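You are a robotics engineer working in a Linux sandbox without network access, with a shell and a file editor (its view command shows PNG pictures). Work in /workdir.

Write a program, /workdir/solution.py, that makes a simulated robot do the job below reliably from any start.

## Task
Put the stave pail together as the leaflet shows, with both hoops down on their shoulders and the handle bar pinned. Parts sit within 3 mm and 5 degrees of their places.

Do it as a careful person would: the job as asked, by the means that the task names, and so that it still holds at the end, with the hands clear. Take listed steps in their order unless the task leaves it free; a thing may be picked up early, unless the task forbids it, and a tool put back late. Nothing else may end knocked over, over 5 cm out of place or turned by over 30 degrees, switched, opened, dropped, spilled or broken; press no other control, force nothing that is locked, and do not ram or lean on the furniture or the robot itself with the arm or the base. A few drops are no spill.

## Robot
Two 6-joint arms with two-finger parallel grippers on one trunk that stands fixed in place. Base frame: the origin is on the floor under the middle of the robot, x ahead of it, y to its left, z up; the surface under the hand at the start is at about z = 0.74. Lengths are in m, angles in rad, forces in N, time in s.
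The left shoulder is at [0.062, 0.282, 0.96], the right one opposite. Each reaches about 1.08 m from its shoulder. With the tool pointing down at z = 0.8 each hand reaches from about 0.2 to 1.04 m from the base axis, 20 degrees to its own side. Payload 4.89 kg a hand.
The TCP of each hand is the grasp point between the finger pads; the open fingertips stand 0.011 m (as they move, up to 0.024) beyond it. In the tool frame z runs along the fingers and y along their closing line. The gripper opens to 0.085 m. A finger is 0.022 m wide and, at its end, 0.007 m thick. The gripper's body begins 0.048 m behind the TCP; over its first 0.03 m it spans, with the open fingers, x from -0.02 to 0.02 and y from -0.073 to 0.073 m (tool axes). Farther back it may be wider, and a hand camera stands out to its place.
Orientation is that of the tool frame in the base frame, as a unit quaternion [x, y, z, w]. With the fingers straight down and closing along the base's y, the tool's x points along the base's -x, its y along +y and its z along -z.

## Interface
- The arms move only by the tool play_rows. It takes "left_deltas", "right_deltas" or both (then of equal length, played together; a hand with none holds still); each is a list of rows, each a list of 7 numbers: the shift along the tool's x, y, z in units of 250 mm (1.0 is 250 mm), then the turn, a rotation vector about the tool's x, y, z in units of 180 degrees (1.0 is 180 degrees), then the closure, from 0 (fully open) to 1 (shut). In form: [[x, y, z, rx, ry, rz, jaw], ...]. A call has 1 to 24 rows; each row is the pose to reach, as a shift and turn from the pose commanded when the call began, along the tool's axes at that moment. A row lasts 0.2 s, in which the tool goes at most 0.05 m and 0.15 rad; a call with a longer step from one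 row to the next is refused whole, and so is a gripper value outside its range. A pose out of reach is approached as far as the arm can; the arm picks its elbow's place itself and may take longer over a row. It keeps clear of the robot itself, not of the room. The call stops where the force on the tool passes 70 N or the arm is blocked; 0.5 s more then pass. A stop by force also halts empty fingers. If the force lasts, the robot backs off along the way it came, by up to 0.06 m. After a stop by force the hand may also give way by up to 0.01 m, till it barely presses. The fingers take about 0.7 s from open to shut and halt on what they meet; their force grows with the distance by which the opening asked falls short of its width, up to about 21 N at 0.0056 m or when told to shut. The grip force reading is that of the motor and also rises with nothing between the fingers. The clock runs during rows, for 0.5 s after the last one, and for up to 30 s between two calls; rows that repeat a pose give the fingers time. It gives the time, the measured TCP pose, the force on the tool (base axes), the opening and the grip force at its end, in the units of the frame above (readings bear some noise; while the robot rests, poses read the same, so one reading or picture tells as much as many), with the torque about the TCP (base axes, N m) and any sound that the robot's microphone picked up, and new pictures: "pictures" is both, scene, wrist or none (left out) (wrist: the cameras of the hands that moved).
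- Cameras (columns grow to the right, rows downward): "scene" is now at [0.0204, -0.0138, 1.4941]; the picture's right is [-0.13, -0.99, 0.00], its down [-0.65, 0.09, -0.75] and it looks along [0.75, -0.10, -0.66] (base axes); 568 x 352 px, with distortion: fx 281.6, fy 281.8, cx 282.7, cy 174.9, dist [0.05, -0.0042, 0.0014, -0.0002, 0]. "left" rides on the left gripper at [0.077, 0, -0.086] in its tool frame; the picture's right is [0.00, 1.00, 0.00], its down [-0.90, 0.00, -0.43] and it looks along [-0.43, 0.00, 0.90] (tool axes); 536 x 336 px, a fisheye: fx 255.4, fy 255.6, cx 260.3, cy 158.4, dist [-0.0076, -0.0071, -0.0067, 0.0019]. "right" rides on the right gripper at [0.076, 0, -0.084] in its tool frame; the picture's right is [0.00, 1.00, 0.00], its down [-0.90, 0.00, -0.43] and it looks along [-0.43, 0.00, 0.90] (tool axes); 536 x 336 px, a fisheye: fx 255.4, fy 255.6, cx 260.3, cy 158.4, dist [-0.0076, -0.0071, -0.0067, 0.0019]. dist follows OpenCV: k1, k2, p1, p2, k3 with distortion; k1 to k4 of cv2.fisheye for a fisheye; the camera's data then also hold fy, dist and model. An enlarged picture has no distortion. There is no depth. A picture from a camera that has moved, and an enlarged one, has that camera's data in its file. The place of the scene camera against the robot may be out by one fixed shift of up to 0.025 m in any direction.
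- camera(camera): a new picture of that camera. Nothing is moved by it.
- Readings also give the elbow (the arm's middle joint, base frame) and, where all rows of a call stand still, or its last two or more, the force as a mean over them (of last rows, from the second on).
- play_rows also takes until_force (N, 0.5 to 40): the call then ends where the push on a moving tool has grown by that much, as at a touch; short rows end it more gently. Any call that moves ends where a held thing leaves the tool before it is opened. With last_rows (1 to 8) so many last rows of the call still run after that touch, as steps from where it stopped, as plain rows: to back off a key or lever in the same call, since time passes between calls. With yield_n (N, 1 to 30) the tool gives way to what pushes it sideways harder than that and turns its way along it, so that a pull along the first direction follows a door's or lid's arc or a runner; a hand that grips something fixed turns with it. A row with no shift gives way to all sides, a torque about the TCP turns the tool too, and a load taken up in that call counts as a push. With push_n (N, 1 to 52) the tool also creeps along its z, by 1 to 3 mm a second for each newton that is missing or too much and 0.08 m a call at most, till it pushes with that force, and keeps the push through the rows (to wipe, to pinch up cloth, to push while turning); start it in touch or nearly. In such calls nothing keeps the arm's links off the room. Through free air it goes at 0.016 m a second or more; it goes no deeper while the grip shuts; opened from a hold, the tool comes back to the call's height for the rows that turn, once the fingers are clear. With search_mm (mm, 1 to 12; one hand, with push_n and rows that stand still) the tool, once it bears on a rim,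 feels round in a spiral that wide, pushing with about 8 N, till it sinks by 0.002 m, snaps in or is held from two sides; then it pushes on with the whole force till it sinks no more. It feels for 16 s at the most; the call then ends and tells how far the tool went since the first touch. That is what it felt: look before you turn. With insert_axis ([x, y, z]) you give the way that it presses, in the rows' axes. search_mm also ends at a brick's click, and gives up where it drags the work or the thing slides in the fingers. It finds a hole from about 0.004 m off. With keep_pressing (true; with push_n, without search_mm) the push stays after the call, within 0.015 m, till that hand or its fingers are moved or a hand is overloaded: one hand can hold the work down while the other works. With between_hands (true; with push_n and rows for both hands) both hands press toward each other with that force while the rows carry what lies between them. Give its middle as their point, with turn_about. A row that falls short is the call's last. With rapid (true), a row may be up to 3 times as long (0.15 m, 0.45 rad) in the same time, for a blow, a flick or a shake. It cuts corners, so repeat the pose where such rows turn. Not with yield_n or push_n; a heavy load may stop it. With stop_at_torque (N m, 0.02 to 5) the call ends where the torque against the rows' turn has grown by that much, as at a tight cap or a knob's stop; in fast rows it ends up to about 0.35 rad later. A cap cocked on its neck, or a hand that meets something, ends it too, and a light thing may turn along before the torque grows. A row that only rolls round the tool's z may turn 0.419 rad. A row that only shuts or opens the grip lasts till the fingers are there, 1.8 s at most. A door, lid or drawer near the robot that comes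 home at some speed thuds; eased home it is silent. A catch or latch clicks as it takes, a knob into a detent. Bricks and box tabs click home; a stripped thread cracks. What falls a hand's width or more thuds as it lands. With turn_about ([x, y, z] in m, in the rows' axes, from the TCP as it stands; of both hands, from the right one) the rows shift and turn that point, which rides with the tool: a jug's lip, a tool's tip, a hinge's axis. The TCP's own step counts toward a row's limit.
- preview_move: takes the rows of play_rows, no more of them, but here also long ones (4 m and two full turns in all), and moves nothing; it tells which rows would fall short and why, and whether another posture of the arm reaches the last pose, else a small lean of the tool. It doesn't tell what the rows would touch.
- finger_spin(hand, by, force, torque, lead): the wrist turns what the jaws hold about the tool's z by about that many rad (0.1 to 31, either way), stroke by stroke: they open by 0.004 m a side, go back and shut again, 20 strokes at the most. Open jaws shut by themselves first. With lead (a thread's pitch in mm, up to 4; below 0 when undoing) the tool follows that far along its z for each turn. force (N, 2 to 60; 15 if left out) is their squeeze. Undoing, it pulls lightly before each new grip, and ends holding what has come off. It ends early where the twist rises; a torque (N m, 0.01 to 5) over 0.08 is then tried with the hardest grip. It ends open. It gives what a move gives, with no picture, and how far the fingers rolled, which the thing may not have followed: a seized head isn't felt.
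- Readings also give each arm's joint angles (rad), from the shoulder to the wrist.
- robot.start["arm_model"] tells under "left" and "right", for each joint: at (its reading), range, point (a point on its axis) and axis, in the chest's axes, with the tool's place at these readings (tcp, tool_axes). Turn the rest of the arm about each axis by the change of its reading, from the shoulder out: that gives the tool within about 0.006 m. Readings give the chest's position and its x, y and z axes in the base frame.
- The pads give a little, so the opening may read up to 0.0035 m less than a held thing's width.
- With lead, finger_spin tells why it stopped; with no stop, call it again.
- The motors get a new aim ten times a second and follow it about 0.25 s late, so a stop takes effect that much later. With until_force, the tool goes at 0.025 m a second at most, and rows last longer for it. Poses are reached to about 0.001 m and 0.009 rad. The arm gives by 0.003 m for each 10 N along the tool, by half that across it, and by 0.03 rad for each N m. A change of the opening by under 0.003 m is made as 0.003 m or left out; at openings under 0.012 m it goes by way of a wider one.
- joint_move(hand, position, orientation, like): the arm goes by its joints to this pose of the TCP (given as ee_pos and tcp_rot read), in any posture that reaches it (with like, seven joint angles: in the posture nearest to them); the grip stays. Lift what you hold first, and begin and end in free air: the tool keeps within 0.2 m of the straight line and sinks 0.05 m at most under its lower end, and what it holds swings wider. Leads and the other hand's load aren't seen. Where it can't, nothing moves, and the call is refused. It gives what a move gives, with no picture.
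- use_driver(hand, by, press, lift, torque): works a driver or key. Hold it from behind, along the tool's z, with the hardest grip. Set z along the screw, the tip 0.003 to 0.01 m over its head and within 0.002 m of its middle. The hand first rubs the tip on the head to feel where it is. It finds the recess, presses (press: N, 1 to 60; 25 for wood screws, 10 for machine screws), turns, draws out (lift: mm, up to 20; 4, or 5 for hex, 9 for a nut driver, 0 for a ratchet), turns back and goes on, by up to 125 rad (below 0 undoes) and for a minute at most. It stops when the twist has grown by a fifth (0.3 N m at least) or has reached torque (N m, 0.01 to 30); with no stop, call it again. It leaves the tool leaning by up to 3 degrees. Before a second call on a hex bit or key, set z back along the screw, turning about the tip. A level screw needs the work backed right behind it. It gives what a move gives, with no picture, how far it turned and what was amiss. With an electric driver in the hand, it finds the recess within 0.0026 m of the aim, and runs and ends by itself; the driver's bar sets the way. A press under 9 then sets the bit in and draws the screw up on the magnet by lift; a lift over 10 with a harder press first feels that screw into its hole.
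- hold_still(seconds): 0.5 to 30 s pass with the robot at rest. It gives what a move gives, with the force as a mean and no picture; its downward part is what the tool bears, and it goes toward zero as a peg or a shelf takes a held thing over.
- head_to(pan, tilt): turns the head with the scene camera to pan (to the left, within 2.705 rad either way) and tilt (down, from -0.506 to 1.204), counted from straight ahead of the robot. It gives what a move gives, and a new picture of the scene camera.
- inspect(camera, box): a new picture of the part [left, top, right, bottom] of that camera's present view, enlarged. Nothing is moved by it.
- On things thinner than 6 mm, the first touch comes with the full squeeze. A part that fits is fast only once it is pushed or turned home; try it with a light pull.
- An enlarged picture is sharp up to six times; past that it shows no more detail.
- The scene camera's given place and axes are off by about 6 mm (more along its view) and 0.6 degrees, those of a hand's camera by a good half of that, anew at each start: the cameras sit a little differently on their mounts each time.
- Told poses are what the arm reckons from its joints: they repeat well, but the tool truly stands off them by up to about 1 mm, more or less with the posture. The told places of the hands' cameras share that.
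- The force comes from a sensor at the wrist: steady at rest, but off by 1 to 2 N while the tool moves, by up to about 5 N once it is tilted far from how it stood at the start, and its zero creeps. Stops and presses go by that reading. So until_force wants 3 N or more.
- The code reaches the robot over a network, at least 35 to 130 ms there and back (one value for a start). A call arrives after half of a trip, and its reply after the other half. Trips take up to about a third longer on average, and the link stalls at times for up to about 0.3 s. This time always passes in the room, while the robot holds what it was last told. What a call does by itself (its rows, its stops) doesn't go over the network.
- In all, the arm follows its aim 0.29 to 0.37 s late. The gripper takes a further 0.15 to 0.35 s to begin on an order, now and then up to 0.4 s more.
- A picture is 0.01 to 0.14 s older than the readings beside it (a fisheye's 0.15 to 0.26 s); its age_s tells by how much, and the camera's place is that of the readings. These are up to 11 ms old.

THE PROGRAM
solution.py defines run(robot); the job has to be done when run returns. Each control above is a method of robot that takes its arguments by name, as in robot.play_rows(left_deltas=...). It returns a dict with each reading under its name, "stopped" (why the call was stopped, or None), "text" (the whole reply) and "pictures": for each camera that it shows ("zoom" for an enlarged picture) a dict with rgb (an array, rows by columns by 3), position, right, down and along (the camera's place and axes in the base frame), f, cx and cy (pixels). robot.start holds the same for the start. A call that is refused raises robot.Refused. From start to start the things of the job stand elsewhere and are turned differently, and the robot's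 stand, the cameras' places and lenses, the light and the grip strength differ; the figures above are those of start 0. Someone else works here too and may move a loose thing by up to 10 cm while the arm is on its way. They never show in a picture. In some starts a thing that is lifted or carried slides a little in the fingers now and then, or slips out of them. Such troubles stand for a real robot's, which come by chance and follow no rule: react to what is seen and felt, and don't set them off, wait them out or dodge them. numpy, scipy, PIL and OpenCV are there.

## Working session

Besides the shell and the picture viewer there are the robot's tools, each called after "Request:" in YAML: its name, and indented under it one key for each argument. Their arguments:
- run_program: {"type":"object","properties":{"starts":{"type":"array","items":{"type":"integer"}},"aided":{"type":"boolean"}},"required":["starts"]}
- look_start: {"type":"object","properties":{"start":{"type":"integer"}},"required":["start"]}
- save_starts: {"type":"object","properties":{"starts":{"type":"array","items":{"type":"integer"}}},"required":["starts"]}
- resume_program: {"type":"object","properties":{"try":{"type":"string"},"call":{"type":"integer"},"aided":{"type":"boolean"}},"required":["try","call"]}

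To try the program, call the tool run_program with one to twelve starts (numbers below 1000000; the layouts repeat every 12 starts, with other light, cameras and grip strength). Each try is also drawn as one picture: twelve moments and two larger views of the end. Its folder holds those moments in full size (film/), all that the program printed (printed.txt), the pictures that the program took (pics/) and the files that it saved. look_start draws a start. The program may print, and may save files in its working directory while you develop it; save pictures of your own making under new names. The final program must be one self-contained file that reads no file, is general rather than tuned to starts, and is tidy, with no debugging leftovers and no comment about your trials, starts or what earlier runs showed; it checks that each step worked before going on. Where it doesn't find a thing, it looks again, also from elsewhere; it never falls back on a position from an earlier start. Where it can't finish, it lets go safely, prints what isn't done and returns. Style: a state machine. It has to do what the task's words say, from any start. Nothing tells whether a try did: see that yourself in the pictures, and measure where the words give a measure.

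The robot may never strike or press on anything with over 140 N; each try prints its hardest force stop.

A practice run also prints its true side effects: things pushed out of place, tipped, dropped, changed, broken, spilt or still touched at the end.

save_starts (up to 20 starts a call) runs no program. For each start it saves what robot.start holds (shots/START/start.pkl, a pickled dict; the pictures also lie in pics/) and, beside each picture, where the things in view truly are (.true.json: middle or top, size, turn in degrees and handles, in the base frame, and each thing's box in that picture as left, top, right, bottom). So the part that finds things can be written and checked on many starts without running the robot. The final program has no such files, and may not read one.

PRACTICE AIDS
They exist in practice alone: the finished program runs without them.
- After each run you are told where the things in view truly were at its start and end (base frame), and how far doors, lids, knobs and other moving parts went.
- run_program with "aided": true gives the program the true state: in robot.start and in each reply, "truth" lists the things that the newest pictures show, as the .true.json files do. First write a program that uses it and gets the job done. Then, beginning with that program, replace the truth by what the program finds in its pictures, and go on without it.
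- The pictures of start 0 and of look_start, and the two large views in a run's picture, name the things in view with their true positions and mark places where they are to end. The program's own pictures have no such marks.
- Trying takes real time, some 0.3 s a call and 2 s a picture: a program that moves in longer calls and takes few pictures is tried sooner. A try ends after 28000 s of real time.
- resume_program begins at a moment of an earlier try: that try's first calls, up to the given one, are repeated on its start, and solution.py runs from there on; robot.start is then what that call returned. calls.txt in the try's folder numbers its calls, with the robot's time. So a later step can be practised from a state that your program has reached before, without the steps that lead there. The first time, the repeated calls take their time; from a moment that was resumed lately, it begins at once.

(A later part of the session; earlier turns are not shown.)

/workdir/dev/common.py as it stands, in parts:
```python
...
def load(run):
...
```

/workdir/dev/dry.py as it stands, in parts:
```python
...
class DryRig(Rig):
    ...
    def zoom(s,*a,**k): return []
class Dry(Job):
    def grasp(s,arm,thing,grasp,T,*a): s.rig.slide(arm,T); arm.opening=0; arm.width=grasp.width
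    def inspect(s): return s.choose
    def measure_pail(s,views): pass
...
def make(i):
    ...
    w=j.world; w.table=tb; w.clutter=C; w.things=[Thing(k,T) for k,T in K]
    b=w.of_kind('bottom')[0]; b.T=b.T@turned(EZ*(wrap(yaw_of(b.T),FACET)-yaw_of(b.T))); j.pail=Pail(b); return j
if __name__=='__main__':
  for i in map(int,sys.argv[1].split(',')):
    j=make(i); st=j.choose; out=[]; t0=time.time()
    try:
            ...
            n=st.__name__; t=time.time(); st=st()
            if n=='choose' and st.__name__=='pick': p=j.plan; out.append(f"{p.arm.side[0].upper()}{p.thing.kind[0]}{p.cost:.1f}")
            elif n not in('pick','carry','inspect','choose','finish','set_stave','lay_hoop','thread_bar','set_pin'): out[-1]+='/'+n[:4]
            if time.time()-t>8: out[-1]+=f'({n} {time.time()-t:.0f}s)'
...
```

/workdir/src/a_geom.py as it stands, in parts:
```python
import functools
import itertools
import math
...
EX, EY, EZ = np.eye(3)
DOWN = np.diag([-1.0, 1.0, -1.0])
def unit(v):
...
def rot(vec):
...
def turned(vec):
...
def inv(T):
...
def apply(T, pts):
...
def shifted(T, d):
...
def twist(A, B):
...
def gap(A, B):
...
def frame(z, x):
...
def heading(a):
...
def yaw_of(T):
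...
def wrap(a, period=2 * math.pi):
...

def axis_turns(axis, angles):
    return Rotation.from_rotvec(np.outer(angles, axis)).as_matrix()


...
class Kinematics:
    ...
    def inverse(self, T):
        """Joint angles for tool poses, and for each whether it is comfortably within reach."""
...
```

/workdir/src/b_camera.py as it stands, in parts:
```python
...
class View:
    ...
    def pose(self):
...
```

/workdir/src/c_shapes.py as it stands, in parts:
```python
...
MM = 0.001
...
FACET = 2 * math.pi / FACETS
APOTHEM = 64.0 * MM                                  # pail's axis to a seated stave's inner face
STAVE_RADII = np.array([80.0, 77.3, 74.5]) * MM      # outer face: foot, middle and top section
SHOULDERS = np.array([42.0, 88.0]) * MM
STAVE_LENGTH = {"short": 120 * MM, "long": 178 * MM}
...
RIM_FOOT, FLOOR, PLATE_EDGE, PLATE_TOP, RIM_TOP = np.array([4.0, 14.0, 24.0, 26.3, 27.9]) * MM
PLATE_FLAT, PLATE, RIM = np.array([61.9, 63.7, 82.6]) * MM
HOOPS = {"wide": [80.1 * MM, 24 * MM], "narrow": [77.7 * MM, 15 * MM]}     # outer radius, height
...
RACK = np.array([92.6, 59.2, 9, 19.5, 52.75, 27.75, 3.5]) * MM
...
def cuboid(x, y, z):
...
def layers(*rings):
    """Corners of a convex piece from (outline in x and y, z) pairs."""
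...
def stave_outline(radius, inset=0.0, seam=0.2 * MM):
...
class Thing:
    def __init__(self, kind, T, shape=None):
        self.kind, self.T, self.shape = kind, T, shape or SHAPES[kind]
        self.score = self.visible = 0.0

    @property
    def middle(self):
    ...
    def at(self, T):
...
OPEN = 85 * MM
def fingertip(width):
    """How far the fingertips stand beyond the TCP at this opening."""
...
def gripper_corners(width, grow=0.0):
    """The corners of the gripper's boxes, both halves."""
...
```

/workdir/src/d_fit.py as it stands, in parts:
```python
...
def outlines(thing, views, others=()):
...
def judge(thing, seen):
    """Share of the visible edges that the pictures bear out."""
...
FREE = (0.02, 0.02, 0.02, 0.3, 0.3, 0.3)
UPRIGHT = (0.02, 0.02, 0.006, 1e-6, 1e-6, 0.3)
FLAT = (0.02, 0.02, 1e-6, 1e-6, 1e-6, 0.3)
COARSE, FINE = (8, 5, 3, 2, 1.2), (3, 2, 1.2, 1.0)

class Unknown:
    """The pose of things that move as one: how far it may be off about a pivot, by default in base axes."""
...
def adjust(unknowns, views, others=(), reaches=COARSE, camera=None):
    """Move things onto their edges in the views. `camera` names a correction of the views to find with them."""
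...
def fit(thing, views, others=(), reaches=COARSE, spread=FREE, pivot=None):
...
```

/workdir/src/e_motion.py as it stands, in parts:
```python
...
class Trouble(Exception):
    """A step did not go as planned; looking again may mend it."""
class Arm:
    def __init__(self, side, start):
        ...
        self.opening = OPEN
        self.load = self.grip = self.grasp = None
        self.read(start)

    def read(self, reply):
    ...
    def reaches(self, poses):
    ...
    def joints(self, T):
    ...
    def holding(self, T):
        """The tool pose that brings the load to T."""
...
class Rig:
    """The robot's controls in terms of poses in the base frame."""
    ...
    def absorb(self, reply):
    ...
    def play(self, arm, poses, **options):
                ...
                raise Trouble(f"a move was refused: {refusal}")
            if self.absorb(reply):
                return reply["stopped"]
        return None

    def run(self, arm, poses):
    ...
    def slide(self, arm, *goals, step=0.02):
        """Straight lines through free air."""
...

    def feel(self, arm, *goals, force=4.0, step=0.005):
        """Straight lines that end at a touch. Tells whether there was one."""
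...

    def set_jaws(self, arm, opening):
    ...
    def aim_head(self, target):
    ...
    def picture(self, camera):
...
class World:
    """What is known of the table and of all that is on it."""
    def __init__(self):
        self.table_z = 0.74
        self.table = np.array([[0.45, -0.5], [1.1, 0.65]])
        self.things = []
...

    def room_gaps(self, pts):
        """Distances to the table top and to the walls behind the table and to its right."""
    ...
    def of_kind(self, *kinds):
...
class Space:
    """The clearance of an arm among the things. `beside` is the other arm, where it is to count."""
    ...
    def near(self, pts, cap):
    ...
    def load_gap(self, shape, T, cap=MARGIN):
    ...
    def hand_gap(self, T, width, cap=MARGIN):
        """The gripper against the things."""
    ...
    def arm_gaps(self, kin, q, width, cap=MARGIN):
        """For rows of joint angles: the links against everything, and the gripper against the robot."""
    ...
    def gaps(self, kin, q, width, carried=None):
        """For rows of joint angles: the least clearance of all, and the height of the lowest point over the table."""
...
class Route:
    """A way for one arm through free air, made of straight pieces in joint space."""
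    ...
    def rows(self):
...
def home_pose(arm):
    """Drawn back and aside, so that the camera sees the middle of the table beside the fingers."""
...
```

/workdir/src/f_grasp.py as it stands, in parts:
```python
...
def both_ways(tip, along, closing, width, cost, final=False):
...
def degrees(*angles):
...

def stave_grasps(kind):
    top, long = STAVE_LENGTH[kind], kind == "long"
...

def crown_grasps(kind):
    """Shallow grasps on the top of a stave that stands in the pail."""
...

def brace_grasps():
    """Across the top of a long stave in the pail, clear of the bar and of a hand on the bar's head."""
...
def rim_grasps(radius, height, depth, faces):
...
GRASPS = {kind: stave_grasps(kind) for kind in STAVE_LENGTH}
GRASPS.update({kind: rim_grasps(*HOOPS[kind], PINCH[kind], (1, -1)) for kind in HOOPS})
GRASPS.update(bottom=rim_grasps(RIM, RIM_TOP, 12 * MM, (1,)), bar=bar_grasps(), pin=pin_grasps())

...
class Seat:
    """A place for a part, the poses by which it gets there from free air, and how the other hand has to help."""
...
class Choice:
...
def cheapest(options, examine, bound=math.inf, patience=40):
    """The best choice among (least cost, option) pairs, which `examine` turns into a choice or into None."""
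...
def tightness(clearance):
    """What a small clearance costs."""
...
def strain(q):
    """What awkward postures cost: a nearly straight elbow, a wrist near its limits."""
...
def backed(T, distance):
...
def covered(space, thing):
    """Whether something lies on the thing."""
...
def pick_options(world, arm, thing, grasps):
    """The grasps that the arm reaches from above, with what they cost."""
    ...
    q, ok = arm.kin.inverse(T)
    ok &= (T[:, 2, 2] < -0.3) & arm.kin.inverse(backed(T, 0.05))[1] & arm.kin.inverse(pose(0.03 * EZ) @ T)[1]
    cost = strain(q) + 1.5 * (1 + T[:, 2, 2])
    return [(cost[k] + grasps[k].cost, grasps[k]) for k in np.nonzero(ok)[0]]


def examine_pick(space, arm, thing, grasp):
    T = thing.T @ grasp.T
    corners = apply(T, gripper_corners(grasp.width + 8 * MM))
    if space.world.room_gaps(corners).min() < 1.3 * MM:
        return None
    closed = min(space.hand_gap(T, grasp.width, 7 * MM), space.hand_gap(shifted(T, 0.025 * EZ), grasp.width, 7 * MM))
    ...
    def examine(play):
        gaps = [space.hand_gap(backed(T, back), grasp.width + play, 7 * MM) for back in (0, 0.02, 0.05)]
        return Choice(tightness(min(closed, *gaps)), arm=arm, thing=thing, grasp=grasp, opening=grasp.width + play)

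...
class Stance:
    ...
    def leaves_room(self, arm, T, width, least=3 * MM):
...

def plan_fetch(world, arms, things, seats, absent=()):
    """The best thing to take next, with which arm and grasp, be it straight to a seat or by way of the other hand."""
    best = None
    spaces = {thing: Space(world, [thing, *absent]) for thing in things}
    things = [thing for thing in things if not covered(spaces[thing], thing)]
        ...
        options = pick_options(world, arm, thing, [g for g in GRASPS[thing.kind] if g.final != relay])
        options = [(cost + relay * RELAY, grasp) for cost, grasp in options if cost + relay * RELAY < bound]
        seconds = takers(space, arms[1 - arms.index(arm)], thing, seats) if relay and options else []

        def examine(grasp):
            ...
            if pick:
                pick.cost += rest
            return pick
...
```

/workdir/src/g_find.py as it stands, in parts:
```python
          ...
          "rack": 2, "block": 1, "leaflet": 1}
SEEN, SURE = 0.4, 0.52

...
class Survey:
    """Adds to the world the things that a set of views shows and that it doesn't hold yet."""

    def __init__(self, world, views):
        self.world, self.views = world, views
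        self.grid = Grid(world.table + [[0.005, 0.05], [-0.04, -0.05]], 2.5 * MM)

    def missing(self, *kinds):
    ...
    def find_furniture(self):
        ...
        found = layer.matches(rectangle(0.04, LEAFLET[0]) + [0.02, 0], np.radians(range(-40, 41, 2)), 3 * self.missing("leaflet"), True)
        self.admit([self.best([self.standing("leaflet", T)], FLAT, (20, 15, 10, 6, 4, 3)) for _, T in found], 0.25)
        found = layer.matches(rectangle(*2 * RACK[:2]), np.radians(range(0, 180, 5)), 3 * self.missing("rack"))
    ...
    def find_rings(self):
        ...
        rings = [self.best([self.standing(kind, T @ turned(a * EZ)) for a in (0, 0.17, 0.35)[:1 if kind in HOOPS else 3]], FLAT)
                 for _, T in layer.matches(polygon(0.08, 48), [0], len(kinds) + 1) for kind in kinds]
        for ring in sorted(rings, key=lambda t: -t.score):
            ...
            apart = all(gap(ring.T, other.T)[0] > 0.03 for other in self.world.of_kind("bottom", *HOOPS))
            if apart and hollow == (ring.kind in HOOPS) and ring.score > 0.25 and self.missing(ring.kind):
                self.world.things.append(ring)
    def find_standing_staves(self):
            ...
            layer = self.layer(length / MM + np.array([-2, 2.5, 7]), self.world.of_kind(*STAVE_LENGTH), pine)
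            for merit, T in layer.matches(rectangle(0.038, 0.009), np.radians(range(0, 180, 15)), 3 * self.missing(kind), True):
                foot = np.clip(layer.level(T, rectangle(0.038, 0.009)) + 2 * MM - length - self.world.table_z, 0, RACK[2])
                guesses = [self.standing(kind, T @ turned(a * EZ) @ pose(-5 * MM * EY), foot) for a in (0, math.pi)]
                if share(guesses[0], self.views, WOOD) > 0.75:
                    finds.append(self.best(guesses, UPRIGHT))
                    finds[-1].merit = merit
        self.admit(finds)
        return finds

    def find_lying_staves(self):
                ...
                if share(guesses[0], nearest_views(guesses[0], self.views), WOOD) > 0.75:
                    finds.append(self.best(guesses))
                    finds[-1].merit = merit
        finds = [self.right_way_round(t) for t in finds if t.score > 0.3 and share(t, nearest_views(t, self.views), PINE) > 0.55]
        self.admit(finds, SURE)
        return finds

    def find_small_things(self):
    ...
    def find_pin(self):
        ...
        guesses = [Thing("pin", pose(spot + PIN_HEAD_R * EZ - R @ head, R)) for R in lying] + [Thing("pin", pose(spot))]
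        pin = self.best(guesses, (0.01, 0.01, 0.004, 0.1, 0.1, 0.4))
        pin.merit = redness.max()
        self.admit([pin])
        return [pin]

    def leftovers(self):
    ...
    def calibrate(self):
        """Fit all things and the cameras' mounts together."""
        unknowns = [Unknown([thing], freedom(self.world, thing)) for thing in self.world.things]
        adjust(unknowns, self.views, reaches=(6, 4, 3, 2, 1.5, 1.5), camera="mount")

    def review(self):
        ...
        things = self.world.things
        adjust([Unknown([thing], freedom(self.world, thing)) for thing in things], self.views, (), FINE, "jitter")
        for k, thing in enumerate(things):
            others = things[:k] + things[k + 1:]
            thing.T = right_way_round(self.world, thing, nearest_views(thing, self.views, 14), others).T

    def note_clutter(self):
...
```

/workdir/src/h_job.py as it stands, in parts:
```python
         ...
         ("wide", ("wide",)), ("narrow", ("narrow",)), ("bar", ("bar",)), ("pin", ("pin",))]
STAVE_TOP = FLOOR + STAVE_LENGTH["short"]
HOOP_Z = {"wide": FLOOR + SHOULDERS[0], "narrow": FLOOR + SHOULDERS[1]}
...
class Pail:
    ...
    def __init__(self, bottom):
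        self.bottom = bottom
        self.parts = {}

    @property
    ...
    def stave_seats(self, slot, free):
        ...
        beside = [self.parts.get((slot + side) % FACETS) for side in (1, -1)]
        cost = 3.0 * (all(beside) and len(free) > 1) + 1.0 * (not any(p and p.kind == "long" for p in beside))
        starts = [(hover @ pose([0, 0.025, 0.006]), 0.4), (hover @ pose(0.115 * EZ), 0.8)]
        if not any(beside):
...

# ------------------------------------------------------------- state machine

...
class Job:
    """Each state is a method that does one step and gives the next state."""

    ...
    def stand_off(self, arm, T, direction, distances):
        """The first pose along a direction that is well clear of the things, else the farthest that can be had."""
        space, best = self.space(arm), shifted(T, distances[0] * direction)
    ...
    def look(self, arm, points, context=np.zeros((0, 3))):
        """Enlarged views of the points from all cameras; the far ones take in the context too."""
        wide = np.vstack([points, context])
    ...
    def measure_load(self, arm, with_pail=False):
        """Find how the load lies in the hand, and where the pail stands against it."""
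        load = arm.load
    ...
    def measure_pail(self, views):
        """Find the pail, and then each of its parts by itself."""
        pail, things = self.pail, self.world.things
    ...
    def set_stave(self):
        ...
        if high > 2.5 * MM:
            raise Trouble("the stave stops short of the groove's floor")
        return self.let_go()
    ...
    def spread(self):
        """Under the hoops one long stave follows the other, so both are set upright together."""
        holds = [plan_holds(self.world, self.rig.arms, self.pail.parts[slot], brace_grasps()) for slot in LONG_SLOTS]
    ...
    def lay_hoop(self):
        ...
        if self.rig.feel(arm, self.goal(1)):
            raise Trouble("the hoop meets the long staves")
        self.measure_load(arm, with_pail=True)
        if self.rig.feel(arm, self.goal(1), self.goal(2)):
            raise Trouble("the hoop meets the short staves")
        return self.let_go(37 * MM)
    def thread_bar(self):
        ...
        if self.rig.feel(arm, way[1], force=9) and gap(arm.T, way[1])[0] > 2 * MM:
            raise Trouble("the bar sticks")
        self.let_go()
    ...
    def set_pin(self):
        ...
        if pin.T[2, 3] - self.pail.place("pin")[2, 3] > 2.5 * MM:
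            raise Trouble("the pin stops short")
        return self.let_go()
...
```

```bash
cd /workdir; cp -r src src_bak1; python - <<'E'
import re
p='src/g_find.py'; s=open(p).read()
s=s.replace("""                    finds.append(self.best(guesses, UPRIGHT))
                    finds[-1].merit = merit
        self.admit(finds)
        return finds
""","""                    finds.append(self.best(guesses, UPRIGHT))
        self.admit(finds)
""")
s=s.replace("""                    finds.append(self.best(guesses))
                    finds[-1].merit = merit
""","""                    finds.append(self.best(guesses))
""")
s=s.replace("""        self.admit(finds, SURE)
        return finds
""","""        self.admit(finds, SURE)
""")
s=s.replace("for merit, T in layer.matches","for _, T in layer.matches")
s=s.replace("""        pin = self.best(guesses, (0.01, 0.01, 0.004, 0.1, 0.1, 0.4))
        pin.merit = redness.max()
        self.admit([pin])
        return [pin]
""","""        self.admit([self.best(guesses, (0.01, 0.01, 0.004, 0.1, 0.1, 0.4))])
""")
s=s.replace("self.world.table_z, 0, RACK[2])","self.world.table_z, 0, FLOOR)")
s=s.replace('''    """Adds to the world the things that a set of views shows and that it doesn't hold yet."""

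    def __init__(self, world, views):
        self.world, self.views = world, views
        self.grid = Grid(world.table + [[0.005, 0.05], [-0.04, -0.05]], 2.5 * MM)
''','''    """Brings the world up to date with a set of views. The things in `joined` can only move as one."""

    def __init__(self, world, views, joined=()):
        self.world, self.views, self.joined = world, views, joined
        self.grid = Grid(world.table + [[0.005, 0.05], [-0.04, -0.05]], 2.5 * MM)

    def update(self):
        for step in (self.drop_gone, self.find_furniture, self.calibrate, self.find_standing_staves, self.calibrate,
                     self.find_rings, self.find_lying_staves, self.find_small_things, self.find_pin,
                     self.find_leaning_staves, self.calibrate, self.review, self.note_clutter):
            step()

    def unknowns(self):
        joined = [t for t in self.joined if t in self.world.things]
        loose = [Unknown([t], freedom(self.world, t)) for t in self.world.things if t not in joined]
        return loose + [Unknown(joined, FLAT)] if joined else loose

    def drop_gone(self):
        world = self.world
        self.calibrate()
        for thing in list(world.things):
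            judge(thing, outlines(thing, nearest_views(thing, self.views), world.things))
        least = lambda t: SURE if t.kind in SLENDER and t not in self.joined else FAINT
        world.things = [t for t in world.things if t.score > least(t) or t.visible < 60]
''')
s=s.replace('''        unknowns = [Unknown([thing], freedom(self.world, thing)) for thing in self.world.things]
        adjust(unknowns, self.views, reaches=(6, 4, 3, 2, 1.5, 1.5), camera="mount")
''','''        adjust(self.unknowns(), self.views, reaches=(6, 4, 3, 2, 1.5, 1.5), camera="mount")
''')
s=s.replace('''        adjust([Unknown([thing], freedom(self.world, thing)) for thing in things], self.views, (), FINE, "jitter")
        for k, thing in enumerate(things):
            others = things[:k] + things[k + 1:]
            thing.T = right_way_round(self.world, thing, nearest_views(thing, self.views, 14), others).T
''','''        adjust(self.unknowns(), self.views, (), FINE, "jitter")
        for k, thing in enumerate(things):
            if thing not in self.joined:
                others = things[:k] + things[k + 1:]
                thing.T = right_way_round(self.world, thing, nearest_views(thing, self.views, 14), others).T
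''')
s=s.replace("SEEN, SURE = 0.4, 0.52","SLENDER = (\"short\", \"long\", \"bar\", \"pin\")\nFAINT, SEEN, SURE = 0.25, 0.4, 0.52")
s=s.replace("for _, T in found], 0.25)","for _, T in found], FAINT)").replace("ring.score > 0.25","ring.score > FAINT")
s+='''

def place_camera(world, views, reaches, offsets=((0, 0, 0),)):
    """Find a camera's mount from the known things, setting out from each of the offsets."""
    mount, tries = views[0].mount, []
    start = mount.T
    for offset in offsets:
        mount.T = shifted(start, offset)
        scores = adjust([Unknown(world.things, (1e-7,) * 6)], views, reaches=reaches, camera="mount")
        tries.append((np.mean(scores), mount.T))
    mount.T = max(tries, key=lambda pair: pair[0])[1]
'''
open(p,'w').write(s)
p='src/d_fit.py'; s=open(p).read()
open(p,'w').write(s)
E
cat > dev/t18.py <<'E'
from common import *
from g_find import *
for i in range(12):
    V,M=load(f'006_start{i}'); tb,K,MT,C=pickle.load(open(f'found{i}.pkl','rb'))
    w=World(); w.things=[Thing(k,T) for k,T in K]; v=V[-1]; out=[]
    t0=time.time()
    for off in [(0,0,0),(.018,0,0),(-.018,0,0),(0,.018,0),(0,-.018,0)]:
        M['scene'].T=pose(off)
        sc=adjust([Unknown(w.things,(1e-7,)*6)],[v],reaches=(30,20,12,8,5,4),camera='mount')
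        out.append((np.mean(sc),twist(np.eye(4),M['scene'].T)*1000))
    b=max(out,key=lambda o:o[0])
    print(i,v.cam,b[1].round(1),[(round(float(o[0]),2),round(float(np.linalg.norm(o[1]-b[1])),1)) for o in out],round(time.time()-t0,1))
E
cd dev; export OMP_NUM_THREADS=1 OPENBLAS_NUM_THREADS=1; python t18.py
```

```text
0 scene [ -6.9   7.3   2.7 -11.5   2.7  -3.8] [(0.73, 0.0), (0.73, 0.0), (0.73, 0.0), (0.73, 0.0), (0.29, 45.1)] 0.7
1 scene [ 0.3  3.6  5.7  7.5 -1.7 -9. ] [(0.72, 0.0), (0.72, 0.1), (0.72, 0.0), (0.72, 0.1), (0.72, 0.0)] 0.7
2 scene [-4.1  0.2  2.9  7.6  5.3  4. ] [(0.72, 0.1), (0.72, 0.0), (0.72, 0.1), (0.72, 0.3), (0.72, 0.0)] 0.7
3 scene [ 5.5 14.  -7.3  8.4 -4.6 -0.7] [(0.71, 0.0), (0.71, 0.0), (0.71, 0.0), (0.71, 0.0), (0.71, 0.0)] 0.8
4 scene [-6.9  1.3 21.1  7.4 -7.1 -7.8] [(0.75, 0.7), (0.75, 0.0), (0.75, 0.6), (0.74, 0.8), (0.74, 0.6)] 0.7
5 scene [-12.3   9.7  13.9  -5.6  -7.7  -6.1] [(0.73, 0.7), (0.2, 55.1), (0.73, 0.7), (0.73, 0.0), (0.34, 34.5)] 0.8
6 scene [ 6.8 20.6  0.6  2.1 -0.6  0.1] [(0.71, 0.1), (0.71, 0.0), (0.71, 0.0), (0.71, 0.1), (0.27, 50.3)] 0.7
7 scene [ 6.9 19.   7.9 -3.8  3.1 -8.9] [(0.72, 0.1), (0.72, 0.1), (0.72, 0.0), (0.72, 0.1), (0.25, 49.7)] 0.7
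8 scene [15.1 -5.5 20.7 10.8  5.4  4.5] [(0.72, 0.1), (0.72, 0.0), (0.2, 52.1), (0.2, 60.5), (0.72, 0.1)] 0.8
9 scene [-8.9  4.8 -7.6 -0.3  7.4  2.2] [(0.75, 0.1), (0.75, 0.0), (0.75, 0.0), (0.75, 0.0), (0.75, 0.1)] 0.7
10 scene [11.7  2.5  4.9  4.4 -4.5  1.7] [(0.74, 0.0), (0.74, 0.0), (0.74, 0.0), (0.74, 0.1), (0.74, 0.0)] 0.8
11 scene [-3.  11.9 -9.   2.7  5.3  4.5] [(0.73, 0.1), (0.73, 0.0), (0.73, 0.0), (0.73, 0.0), (0.41, 15.8)] 0.7
```

```bash
cd /workdir; python - <<'E'
p='src/f_grasp.py'; s=open(p).read()
a=s.index("def stave_grasps(kind):"); b=s.index("def crown_grasps")
s=s[:a]+'''BALANCE = {kind: 0.455 * length for kind, length in STAVE_LENGTH.items()}


def width_grasps(kind):
    """From edge to edge of a stave. The skew ones suit a stave that lies rolled against something."""
    grasps = []
    for z in np.array([8, 22, 55, 70, 100, 130, 165] if kind == "long" else [8, 20, 30, 55, 65, 108]) * MM:
        outline = layers((stave_outline(STAVE_RADII[np.searchsorted(SHOULDERS, z)]), z))
        for skew, face in itertools.product(degrees(0, 10, 20, 30, 40), (1, -1)):
            closing, down = heading(skew), face * heading(skew + math.pi / 2)
            touches = outline[[np.argmin(outline @ closing), np.argmax(outline @ closing)]]
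            width, slant = np.ptp(touches @ closing), np.ptp(touches @ down)
            depths = [7, 4.5, 2.5] if skew else [10, 7, 4.5, 2.5] + [0.8, -1.5] * (face > 0)
            for lean, deep in itertools.product(degrees(0, 20) if skew else degrees(0, 15, 30, 45), np.array(depths) * MM):
                tip = touches.mean(0) + (slant / 2 + deep - 11 * MM * abs(math.sin(lean))) * down
                cost = 12 * abs(z - BALANCE[kind]) + lean ** 2 + 150 * max(7 * MM - deep, 0) + 120 * slant + 2 * abs(skew)
                grasps += both_ways(tip, down * math.cos(lean) + EZ * math.sin(lean), closing, width, cost)
    return grasps


def stave_grasps(kind):
    top, long = STAVE_LENGTH[kind], kind == "long"
    thick = STAVE_RADII - APOTHEM
    grasps = width_grasps(kind)
    for tilt in degrees(0, 15, 30, 45, 60, 75, 90):
        along = np.array([math.sin(tilt), 0, -math.cos(tilt)])
        reach = (15 if long else 13 - 3 * abs(math.sin(2 * tilt))) * MM
        for aside in np.array([0, 4, -4, 8, -8]) * MM:
            centre = np.array([aside, thick[2] / 2, top - (22 if long else 14) * MM])
            grasps += both_ways(centre + reach * along, along, EY, thick[2], 1.2 * tilt ** 2 + 50 * abs(aside), True)
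    for lean in degrees(0, 15, 30, 45):
        along = np.array([0, math.sin(lean), -math.cos(lean)])
        grasps += both_ways([0, 5 * MM, top - 12 * MM] + 10 * MM * along, along, EX, 38 * MM, 1 + lean ** 2)
    for lean in degrees(0, 15, 30, 45, 60, 90, 120, 135, 150, 165) + [math.pi]:
        along = np.array([math.cos(lean), 0, math.sin(lean)])
        for section, z in enumerate(np.array([20, 65, 106][:2 + long]) * MM):
            for deep in np.array([12, 4, -4]) * MM:
                if math.sin(lean) > -0.8 and (abs(math.sin(lean)) < 0.6 or section == 0):
                    cost = 12 * abs(z - BALANCE[kind]) + 50 * (12 * MM - deep)
                    grasps += both_ways([0, thick[section] / 2, z] + deep * along, along, EY, thick[section], cost)
    return grasps


'''+s[b:]
s=s.replace("rim_grasps(RIM, RIM_TOP, 12 * MM, (1,))","rim_grasps(RIM, RIM_TOP, 8 * MM, (1,))")
s=s.replace('''    ok &= (T[:, 2, 2] < -0.3) & arm.kin.inverse(backed(T, 0.05))[1] & arm.kin.inverse(pose(0.03 * EZ) @ T)[1]
    cost = strain(q) + 1.5 * (1 + T[:, 2, 2])
''','''    ok &= (T[:, 2, 2] < -0.3) & arm.kin.inverse(backed(T, 0.05))[1] & arm.kin.inverse(pose(0.03 * EZ) @ T)[1]
    pads = np.array([[11 * MM, g.width / 2 + 11 * MM, fingertip(g.width + 8 * MM)] for g in grasps])
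    ok &= T[:, 2, 3] - (np.abs(T[:, 2, :3]) * pads).sum(1) > world.table_z
    cost = strain(q) + 1.5 * (1 + T[:, 2, 2]) + sum(2.0 * (np.abs(T - miss).max((1, 2)) < 0.2) for miss in thing.misses)
''')
s=s.replace('''    corners = apply(T, gripper_corners(grasp.width + 8 * MM))
    if space.world.room_gaps(corners).min() < 1.3 * MM:
''','''    corners = apply(T, np.vstack([gripper_corners(grasp.width + play) for play in (0, 8 * MM)]))
    if space.world.room_gaps(corners).min() < 1.0 * MM:
''')
s=s.replace('''        return Choice(tightness(min(closed, *gaps)), arm=arm''','''        if space.world.room_gaps(apply(T, gripper_corners(grasp.width + play))).min() < 1.3 * MM:
            return None
        return Choice(tightness(min(closed, *gaps)), arm=arm''')
s=s.replace('''def plan_fetch(world, arms, things, seats, absent=()):''','''def plan_fetch(world, arms, things, seats):''').replace("Space(world, [thing, *absent]) for thing in things}","Space(world, [thing]) for thing in things}")
s=s.replace('''        options = [(cost + relay * RELAY, grasp) for cost, grasp in options if cost + relay * RELAY < bound]
''','''        least = min(seat.cost for seat in seats)
        options = [(cost + relay * RELAY + least, grasp) for cost, grasp in options if cost + relay * RELAY + least < bound]
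''').replace("pick.cost += rest","pick.cost += rest - least")
s+='''

UPSIDES = {"short": [EZ, EY, -EY], "long": [EZ, EY, -EY], "bar": [EZ, -EZ, EY, -EY], "wide": [EZ, -EZ],
           "narrow": [EZ, -EZ], "bottom": [EZ], "pin": [heading(k * math.pi / 12) for k in range(24)]}


def upside(kind, tool):
    """Of the sides that a part can rest with upward, the one toward a tool with this pose in the part's frame."""
    return min(UPSIDES[kind], key=lambda up: up @ tool[:3, 2])


def plan_lift(world, arms, things, absent=()):
    """The best grasp on any of the things that is only to be set down elsewhere."""
    best = None
    for thing in things:
        space = Space(world, [thing, *absent])
        grasps = [g for g in GRASPS[thing.kind] if upside(thing.kind, g.T) @ g.T[:3, 2] < -0.55]
        for arm in [] if covered(space, thing) else arms:
            examine = functools.partial(examine_pick, space, arm, thing)
            best = cheapest(pick_options(world, arm, thing, grasps), examine, best.cost if best else math.inf) or best
    return best


def plan_parking(world, arm, avoid):
    """The tool's pose at which its load comes to rest in the open, well away from the point to avoid."""
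    thing, space = arm.load, Space(world, [arm.load])
    up = upside(thing.kind, inv(arm.grip))
    tool = pose(R=frame(up, np.roll(up, 1) + 0.1).T) @ pose(-thing.shape.middle) @ inv(arm.grip)
    load = apply(arm.grip, thing.shape.sparse)
    lowest = apply(tool, np.vstack([load, *gripper_corners(arm.width)]))[:, 2].min()
    spots = layers((np.mgrid[tuple(slice(a + 0.13, b - 0.13, 0.03) for a, b in world.table.T)].reshape(2, -1).T, world.table_z))
    room = space.near(spots + 0.02 * EZ, 0.2) - np.linalg.norm(apply(tool, load)[:, :2], axis=1).max()
    costs = (30 * np.maximum(0.08 - room, 0) + 20 * np.maximum(0.28 - np.linalg.norm(spots - avoid, axis=1), 0)
             + np.linalg.norm(spots - thing.middle, axis=1))
    T = np.array([[pose(spot - lowest * EZ, rot(a * EZ)) @ tool for a in np.arange(8) * math.pi / 4] for spot in spots]).reshape(-1, 4, 4)
    q, ok = arm.kin.inverse(T)
    ok &= arm.kin.inverse(pose(0.14 * EZ) @ T)[1]
    costs = np.repeat(costs, 8) + 2 * strain(q)

    def examine(T):
        above = arm.kin.inverse([shifted(T, up * EZ) for up in (0.02, 0.06)])[0]
        free = space.gaps(arm.kin, above, arm.width + 0.02, load)[0].min() > 0.012
        return Choice(0, T=T) if free and min(space.hand_gap(T, OPEN), space.load_gap(thing.shape, T @ arm.grip)) > 0.012 else None

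    return cheapest(zip(costs[ok], T[ok]), examine)


def plan_shove(world, arms, thing):
    """A push with the shut fingers after which a lying thing can be lifted."""
    space, skin = Space(world, [thing]), thing.skin
    firm = Space(world, [t for t in world.things if t is thing or t.kind in HOOPS])
    before = firm.load_gap(thing.shape, thing.T)

    def examine(option):
        arm, T, shift = option
        poses = [shifted(T, d) for d in (0.05 * EZ, 0.02 * EZ, 0, shift / 2, shift)]
        if not arm.reaches(poses) or space.arm_gaps(arm.kin, arm.kin.inverse(poses)[0], 0.0).min() < 0.012:
            return None
        clearance = min(space.hand_gap(T, 0.0, 7 * MM) for T in poses)
        if clearance < 1.5 * MM or min(firm.load_gap(thing.shape, shifted(thing.T, t * shift)) for t in (0.5, 1)) < min(before, 4 * MM):
            return None
        lift = plan_lift(world, arms, [thing.at(shifted(thing.T, shift))], [thing, *world.of_kind(*HOOPS)])
        return lift and Choice(tightness(clearance) + lift.cost, arm=arm, thing=thing, T=T, shift=shift)

    options = []
    for a, height in itertools.product(np.arange(16) * math.pi / 8, (3 * MM, RACK[3] + 2.5 * MM)):
        way, z = heading(a + math.atan2(*thing.T[1::-1, 2])), world.table_z + height
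        behind = skin[(np.abs((skin - thing.middle) @ np.cross(EZ, way)) < 0.012) & (skin[:, 2] > z + 2 * MM)]
        if len(behind):
            tip = thing.middle + (((behind - thing.middle) @ way).min() - 0.019) * way
            for arm, side, length in itertools.product(arms, (1, -1), (0.04, 0.07)):
                T = pose([*tip[:2], z + fingertip(0.0)], frame(-EZ, side * np.cross(EZ, way)))
                options.append((10 * length + strain(arm.joints(T)), (arm, T, length * way)))
    return cheapest(options, examine, patience=12)


FARTHEST = 0.795


def plan_site(world, arms, bottom):
    """The shift that brings the bottom to where both hands reach all round it."""
    space = Space(world, world.of_kind(*GRASPS))
    least = min(space.load_gap(bottom.shape, bottom.T), 8 * MM)

    def cost(shift):
        if min(space.load_gap(bottom.shape, shifted(bottom.T, t * shift)) for t in (0.3, 0.6, 1)) < least:
            return math.inf
        reach = max(np.linalg.norm((bottom.middle + shift - arm.base)[:2]) for arm in arms)
        return 4 * max(reach - FARTHEST, 0) + np.linalg.norm(shift) + 0.03 * shift.any()

    return min([d * heading(a) for d in (0, 0.03, 0.045, 0.06, 0.08) for a in np.radians(range(120, 241, 15))], key=cost)
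'''
open(p,'w').write(s)

p='src/c_shapes.py'; s=open(p).read()
s=s.replace("        self.score = self.visible = 0.0\n","        self.score = self.visible = 0.0\n        self.misses = []\n")
open(p,'w').write(s)

p='src/e_motion.py'; s=open(p).read()
s=s.replace("        self.load = self.grip = self.grasp = None\n","        self.load = self.grip = None\n        self.trail = []\n")
s=s.replace('''            if self.absorb(reply):
                return reply["stopped"]
        return None
''','''            way = [arm.T] + poses[k:k + 24]
            stop = self.absorb(reply)
            arm.trail += way[:np.argmin([np.dot(gap(T, arm.T), (1, 0.1)) for T in way]) + 1]
            if stop:
                return stop
        return None
''')
s=s.replace('''    def feel(self''','''    def withdraw(self, arm, *goals):
        """Straight lines out into free air, from where there is no way to retrace."""
        try:
            self.slide(arm, *goals)
        finally:
            arm.trail = []

    def feel(self''')
s=s.replace("self.table = np.array([[0.45, -0.5], [1.1, 0.65]])","self.table = np.array([[0.0, -9.0], [9.0, 9.0]])")
open(p,'w').write(s)
E
cat > /tmp/h_tail.py <<'E'
# ------------------------------------------------------------- state machine

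IN_HAND = (0.004, 0.0005, 0.004, 0.02, 0.08, 0.02)
LYING = (0.004, 0.004, 0.001, 0.01, 0.01, 0.08)
NUDGED = (0.004, 0.004, 1e-6, 1e-6, 1e-6, 0.03)
LEANING = (0.001, 0.0005, 0.0003, 0.04, 0.012, 0.02)
RESTING = (0.001, 0.001, 0.001, 0.004, 0.004, 0.001)
ASTRAY, ASKEW = 2.0 * MM, 3.0 * MM
SETBACKS, MENDINGS = 6, 8

# From where a hand's camera surveys the table: ahead of its middle, to the hand's side of it, yaw and tilt.
LOOKOUTS = [(-0.30, 0.40, 0, 0), (-0.30, 0.10, 0, 0), (-0.12, 0.02, 0, 0), (-0.08, 0.24, 0, 0.1), (-0.08, 0.45, 0, 0.1),
            (0.06, 0.38, 0, 0.1), (0.04, 0.16, 0, 0.15), (-0.02, 0.10, 1.3, 0), (-0.22, 0.10, 1.3, 0), (0.0, 0.30, 2.6, 0),
            (-0.20, 0.42, -1.5, 0), (0.04, 0.42, -1.5, 0), (0.0, 0.18, -1.5, 0)]
TALLEST = 0.26


class Job:
    """Each state is a method that does one step and gives the next state."""

    def __init__(self, robot):
        self.rig, self.world, self.pail = Rig(robot), World(), None
        self.plan = self.arm = self.slot = self.way = self.helper = None
        self.after_parking = None
        self.setbacks = self.mendings = self.progress = 0

    def run(self):
        state = self.survey
        while state:
            try:
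                state = state()
            except Trouble as trouble:
                state = self.setback(state, trouble)

    def setback(self, state, trouble):
        print(f"{state.__name__}: {trouble}")
        self.setbacks += 1
        return self.recover if self.setbacks < SETBACKS + 4 else self.abandon

    # ---- moving

    def space(self, arm):
        return Space(self.world, [arm.load], self.rig.other(arm))

    def travel(self, arm, goal):
        if max(gap(arm.T, goal)) > 0.002:
            arm.trail = []
            self.rig.run(arm, Route(self.space(arm), arm, goal).rows())
        arm.trail = []

    def make_room(self, arm):
        other = self.rig.other(arm)
        self.travel(other, home_pose(other))

    def go_home(self):
        for arm in sorted(self.rig.arms, key=lambda arm: -arm.T[2, 3]):
            self.travel(arm, home_pose(arm))

    def stand_off(self, arm, T, direction, distances):
        """The first pose along a direction that is well clear of the things, else the farthest that can be had."""
        space, best = self.space(arm), shifted(T, distances[0] * direction)
        carried = apply(arm.grip, arm.load.shape.sparse) if arm.load else None
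        width = arm.width if arm.load else arm.opening
        before = -math.inf
        for distance in distances:
            goal = shifted(T, distance * direction)
            clearance = space.gaps(arm.kin, arm.joints(goal), width, carried)[0][0]
            if not arm.reaches(goal) or clearance < min(before - MM, 5 * MM):
                break
            best, before = goal, clearance
            if clearance > 0.016:
                break
        return best

    def grasp(self, arm, thing, grasp):
        T, opening = thing.T @ grasp.T, arm.opening
        self.rig.slide(arm, backed(T, gap(arm.T, T)[0]), backed(T, 0.022))
        if self.rig.feel(arm, T, force=6):
            raise Trouble(f"the fingers met something on the way to the {NAMES[thing.kind]}")
        self.rig.set_jaws(arm, 0.0)
        if abs(arm.width - grasp.width) > 3 * MM:
            self.rig.set_jaws(arm, opening)
            raise Trouble(f"the fingers did not close on the {NAMES[thing.kind]}")
        arm.load, arm.grip = thing, inv(grasp.T)

    def release(self, arm, play=RELEASE):
        arm.load = None
        self.rig.set_jaws(arm, arm.width + play)
        self.rig.withdraw(arm, self.stand_off(arm, arm.T, -arm.T[:3, 2], (0.04, 0.06, 0.09, 0.12)))

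    def take_hold(self, hold):
        """Grip a part of the pail where it stands."""
        arm, part = hold.arm, hold.thing
        arm.opening = hold.opening
        T = part.T @ hold.grasp.T
        self.travel(arm, self.stand_off(arm, T, -T[:3, 2], (0.04, 0.08, 0.12)))
        self.measure_pail(self.look(arm, part.skin[::20], self.pail.points))
        self.grasp(arm, part, hold.grasp)

    def set_upright(self, arm):
        slot = next(slot for slot, part in self.pail.parts.items() if part is arm.load)
        self.rig.feel(arm, arm.holding(self.pail.place(slot)), force=12)

    # ---- looking

    def tour(self, aside):
        """Pictures from above, by each hand in turn. Until they are read, all the room below counts as filled."""
        world, views = self.world, []
        lid = min(world.table_z + TALLEST, min(arm.T[2, 3] for arm in self.rig.arms) - 0.04)
        world.clutter = layers((lattice(world.table, 0.012), lid))
        for arm in self.rig.arms:
            self.make_room(arm)
            arm.opening = OPEN
            for ahead, out, yaw, tilt in LOOKOUTS:
                x, y = world.table.mean(0) + [ahead + aside, (out + aside) * arm.kin.sign]
                T = pose([x, y, world.table_z + TALLEST + 0.08], rot((yaw + 10 * aside) * arm.kin.sign * EZ) @ rot(-tilt * EY) @ DOWN)
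                if arm.reaches(T) and self.space(arm).gaps(arm.kin, arm.joints(T), OPEN)[0][0] > 0.015:
                    self.travel(arm, T)
                    views.append(self.rig.picture(arm.side))
        self.go_home()
        return views

    def look(self, arm, points, context=np.zeros((0, 3))):
        """Enlarged views of the points from all cameras; the far ones take in the context too."""
        wide = np.vstack([points, context])
        return self.rig.zoom(arm.side, points) + self.rig.zoom("scene", wide) + self.rig.zoom(self.rig.other(arm).side, wide)

    def measure_loose(self, arm, thing):
        views = self.look(arm, thing.skin[::20])
        adjust([Unknown([thing], LYING)], views, self.world.things, camera="jitter")
        if thing.score < SEEN:
            raise Trouble(f"the {NAMES[thing.kind]} is not where it should be")
        return views

    def held(self, arm):
        return Unknown([arm.load], IN_HAND, arm.T @ pose(0.01 * EZ))

    def find_load(self, arm, views):
        """Find how the load lies in the hand, even if it has turned or slid there. Tells whether it is seen."""
        load, pads = arm.load, arm.T @ pose(0.01 * EZ)
        guesses = [load.at(load.T)]
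        slips = [pose([0, 0, z], rot(turn * EY)) for z in (0, 0.008) for turn in (0, 0.12, -0.12, 0.3, -0.3, 0.55, -0.55, 0.9, -0.9)]
        slips += [turned(turn * axis) for axis in (EX, EZ) for turn in (0.3, -0.3)]
        others = [t for t in self.world.things if t is not load]
        if fit(guesses[0], views, others, COARSE[1:], IN_HAND, pads) < SURE + 0.1:
            guesses += [load.at(pads @ slip @ inv(pads) @ load.T) for slip in slips]
            for guess in guesses[1:]:
                fit(guess, views, others, COARSE, IN_HAND, pads)
        best = max(guesses, key=lambda guess: guess.score * guess.visible / (guess.visible + 20))
        if best.score > 0.3:
            load.T = best.T
            arm.grip = inv(arm.T) @ load.T
        return best.score > 0.3

    def measure_load(self, arm, with_pail=False):
        """Find how the load lies in the hand, and where the pail stands against it."""
        load, pail = arm.load, self.pail
        if with_pail:
            views = self.look(arm, np.vstack([load.skin[::20], pail.landmarks(load.kind)]), pail.points)
        else:
            views = self.look(arm, load.skin[::20])
        seen = self.find_load(arm, views)
        unknowns = [self.held(arm)] + [Unknown(pail.members, NUDGED)] * with_pail
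        adjust(unknowns, views, self.world.things, (6, 4, 2.5, 1.5, 1.2, 1.0), "jitter")
        arm.grip = inv(arm.T) @ load.T
        if not seen or load.score < SEEN:
            raise Trouble(f"the {NAMES[load.kind]} is not seen in the hand")
        if with_pail and pail.score < FAINT:
            raise Trouble("the pail is not where it should be")

    def measure_pail(self, views):
        """Find the pail, and then each of its parts by itself."""
        pail, things = self.pail, self.world.things
        adjust([Unknown(pail.members, NUDGED)], views, things, COARSE[1:], "jitter")
        if pail.score < FAINT:
            raise Trouble("the pail is not where it should be")
        for slot, stave in pail.staves.items():
            tries = []
            for lean in (0, 0.03, 0.06, 0.09, -0.02):
                stave.T = pail.place(slot) @ turned(lean * EX)
                tries.append((fit(stave, views, things, FINE, LEANING, stave.T) - 2 * abs(lean), stave.T))
            stave.T = max(tries, key=lambda pair: pair[0])[1]
        unknowns = [Unknown([t], LEANING, t.T) if t.kind in STAVE_LENGTH else Unknown([t], RESTING if t.kind in HOOPS else FREE)
                    for t in pail.parts.values()]
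        adjust(unknowns + [Unknown([pail.bottom], FIXED)], views, things, FINE[1:], "jitter")

    # ---- planning

    def loose(self, *kinds):
        return [t for t in self.world.of_kind(*kinds) if t not in self.pail.members]

    def seats(self):
        kind, free = self.pail.next_step()
        seats = self.pail.seats(kind, free)
        if kind == "bar":
            holds = plan_holds(self.world, self.rig.arms, self.pail.parts[0], brace_grasps())
            seats = [Seat(kind, seat.way, hold.cost, hold) for seat in seats for hold in holds]
        return seats

    def set_aside(self, things):
        """The state that gets one of the things into the open: by lifting it, by lifting what is in its way, or by a push."""
        world, arms = self.world, self.rig.arms
        self.plan = plan_lift(world, arms, things)
        for thing in [] if self.plan else things:
            beside = cKDTree(thing.skin)
            crowd = [t for t in self.loose(*GRASPS) if t is not thing and beside.query(t.skin[::5])[0].min() < 0.08]
            if not self.plan and crowd and plan_lift(world, arms, [thing], crowd):
                needed = [t for t in crowd if not plan_lift(world, arms, [thing], [other for other in crowd if other is not t])]
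                self.plan = plan_lift(world, arms, needed or crowd)
        if self.plan:
            self.after_parking = self.clear_site
            return self.pick
        self.plan = next(filter(None, (plan_shove(world, arms, thing) for thing in things)), None)
        if not self.plan:
            raise Trouble(f"the {NAMES[things[0].kind]} can't be reached")
        return self.shove

    # ---- states

    def survey(self):
        rig, world = self.rig, self.world
        if self.setbacks > SETBACKS:
            return self.finish
        if world.things:
            self.go_home()
        else:
            rig.aim_head(0.8 * EX + world.table_z * EZ)
            world.table = find_table(list(rig.lenses.values()), world.table_z)
        views = []
        for aside in (0.0, -0.05):
            views += self.tour(aside)
            if not world.things:
                world.table = find_table(views, world.table_z)
            survey = Survey(world, views, self.pail.members if self.pail else ())
            survey.update()
            if not survey.missing(*GRASPS):
                break
        if survey.missing("bottom"):
            raise Trouble("the pail's bottom is not found")
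        bottom = world.of_kind("bottom")[0]
        if not self.pail or self.pail.bottom is not bottom:
            self.pail = Pail(bottom)
        self.pail.take_stock(world)
        place_camera(world, [rig.aim_head(bottom.middle)], (30, 20, 12, 8, 5, 4), 0.018 * np.array([0 * EX, EX, -EX, EY, -EY]))
        tiles = [bottom.middle + cuboid((-0.15, 0.15), (y - 0.12, y + 0.12), (0, 0.15)) for y in (-0.25, 0, 0.25)]
        place_camera(world, [view for tile in tiles for view in rig.zoom("scene", tile)], (5, 3, 2, 1.5))
        return self.clear_site

    def clear_site(self):
        """Parts go aside that lie where the pail is to stand, or that it would hem in."""
        world, arms, pail = self.world, self.rig.arms, self.pail
        shift = np.zeros(3) if pail.parts else plan_site(world, arms, pail.bottom)
        future = pail.imagined(world, shift)
        for part in self.loose(*GRASPS):
            distance = min(np.linalg.norm((part.skin - pail.bottom.middle - t * shift)[:, :2], axis=1).min() for t in (0, 0.5, 1))
            if distance < RIM + 3 * MM + 5 * MM * shift.any():
                return self.set_aside([part])
            if distance < RIM + 0.08 and not plan_lift(future, arms, [part]) and plan_lift(world, arms, [part]):
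                return self.set_aside([part])
        return self.draw_bottom if shift.any() else self.choose

    def draw_bottom(self):
        world, arms, bottom = self.world, self.rig.arms, self.pail.bottom
        shift = plan_site(world, arms, bottom)
        near_side = [g for g in GRASPS["bottom"] if unit((bottom.T @ g.T)[:2, 3] - bottom.middle[:2]) @ unit(shift[:2]) > 0.7]
        ahead = Space(world, [bottom])
        for hold in plan_holds(world, arms, bottom, near_side):
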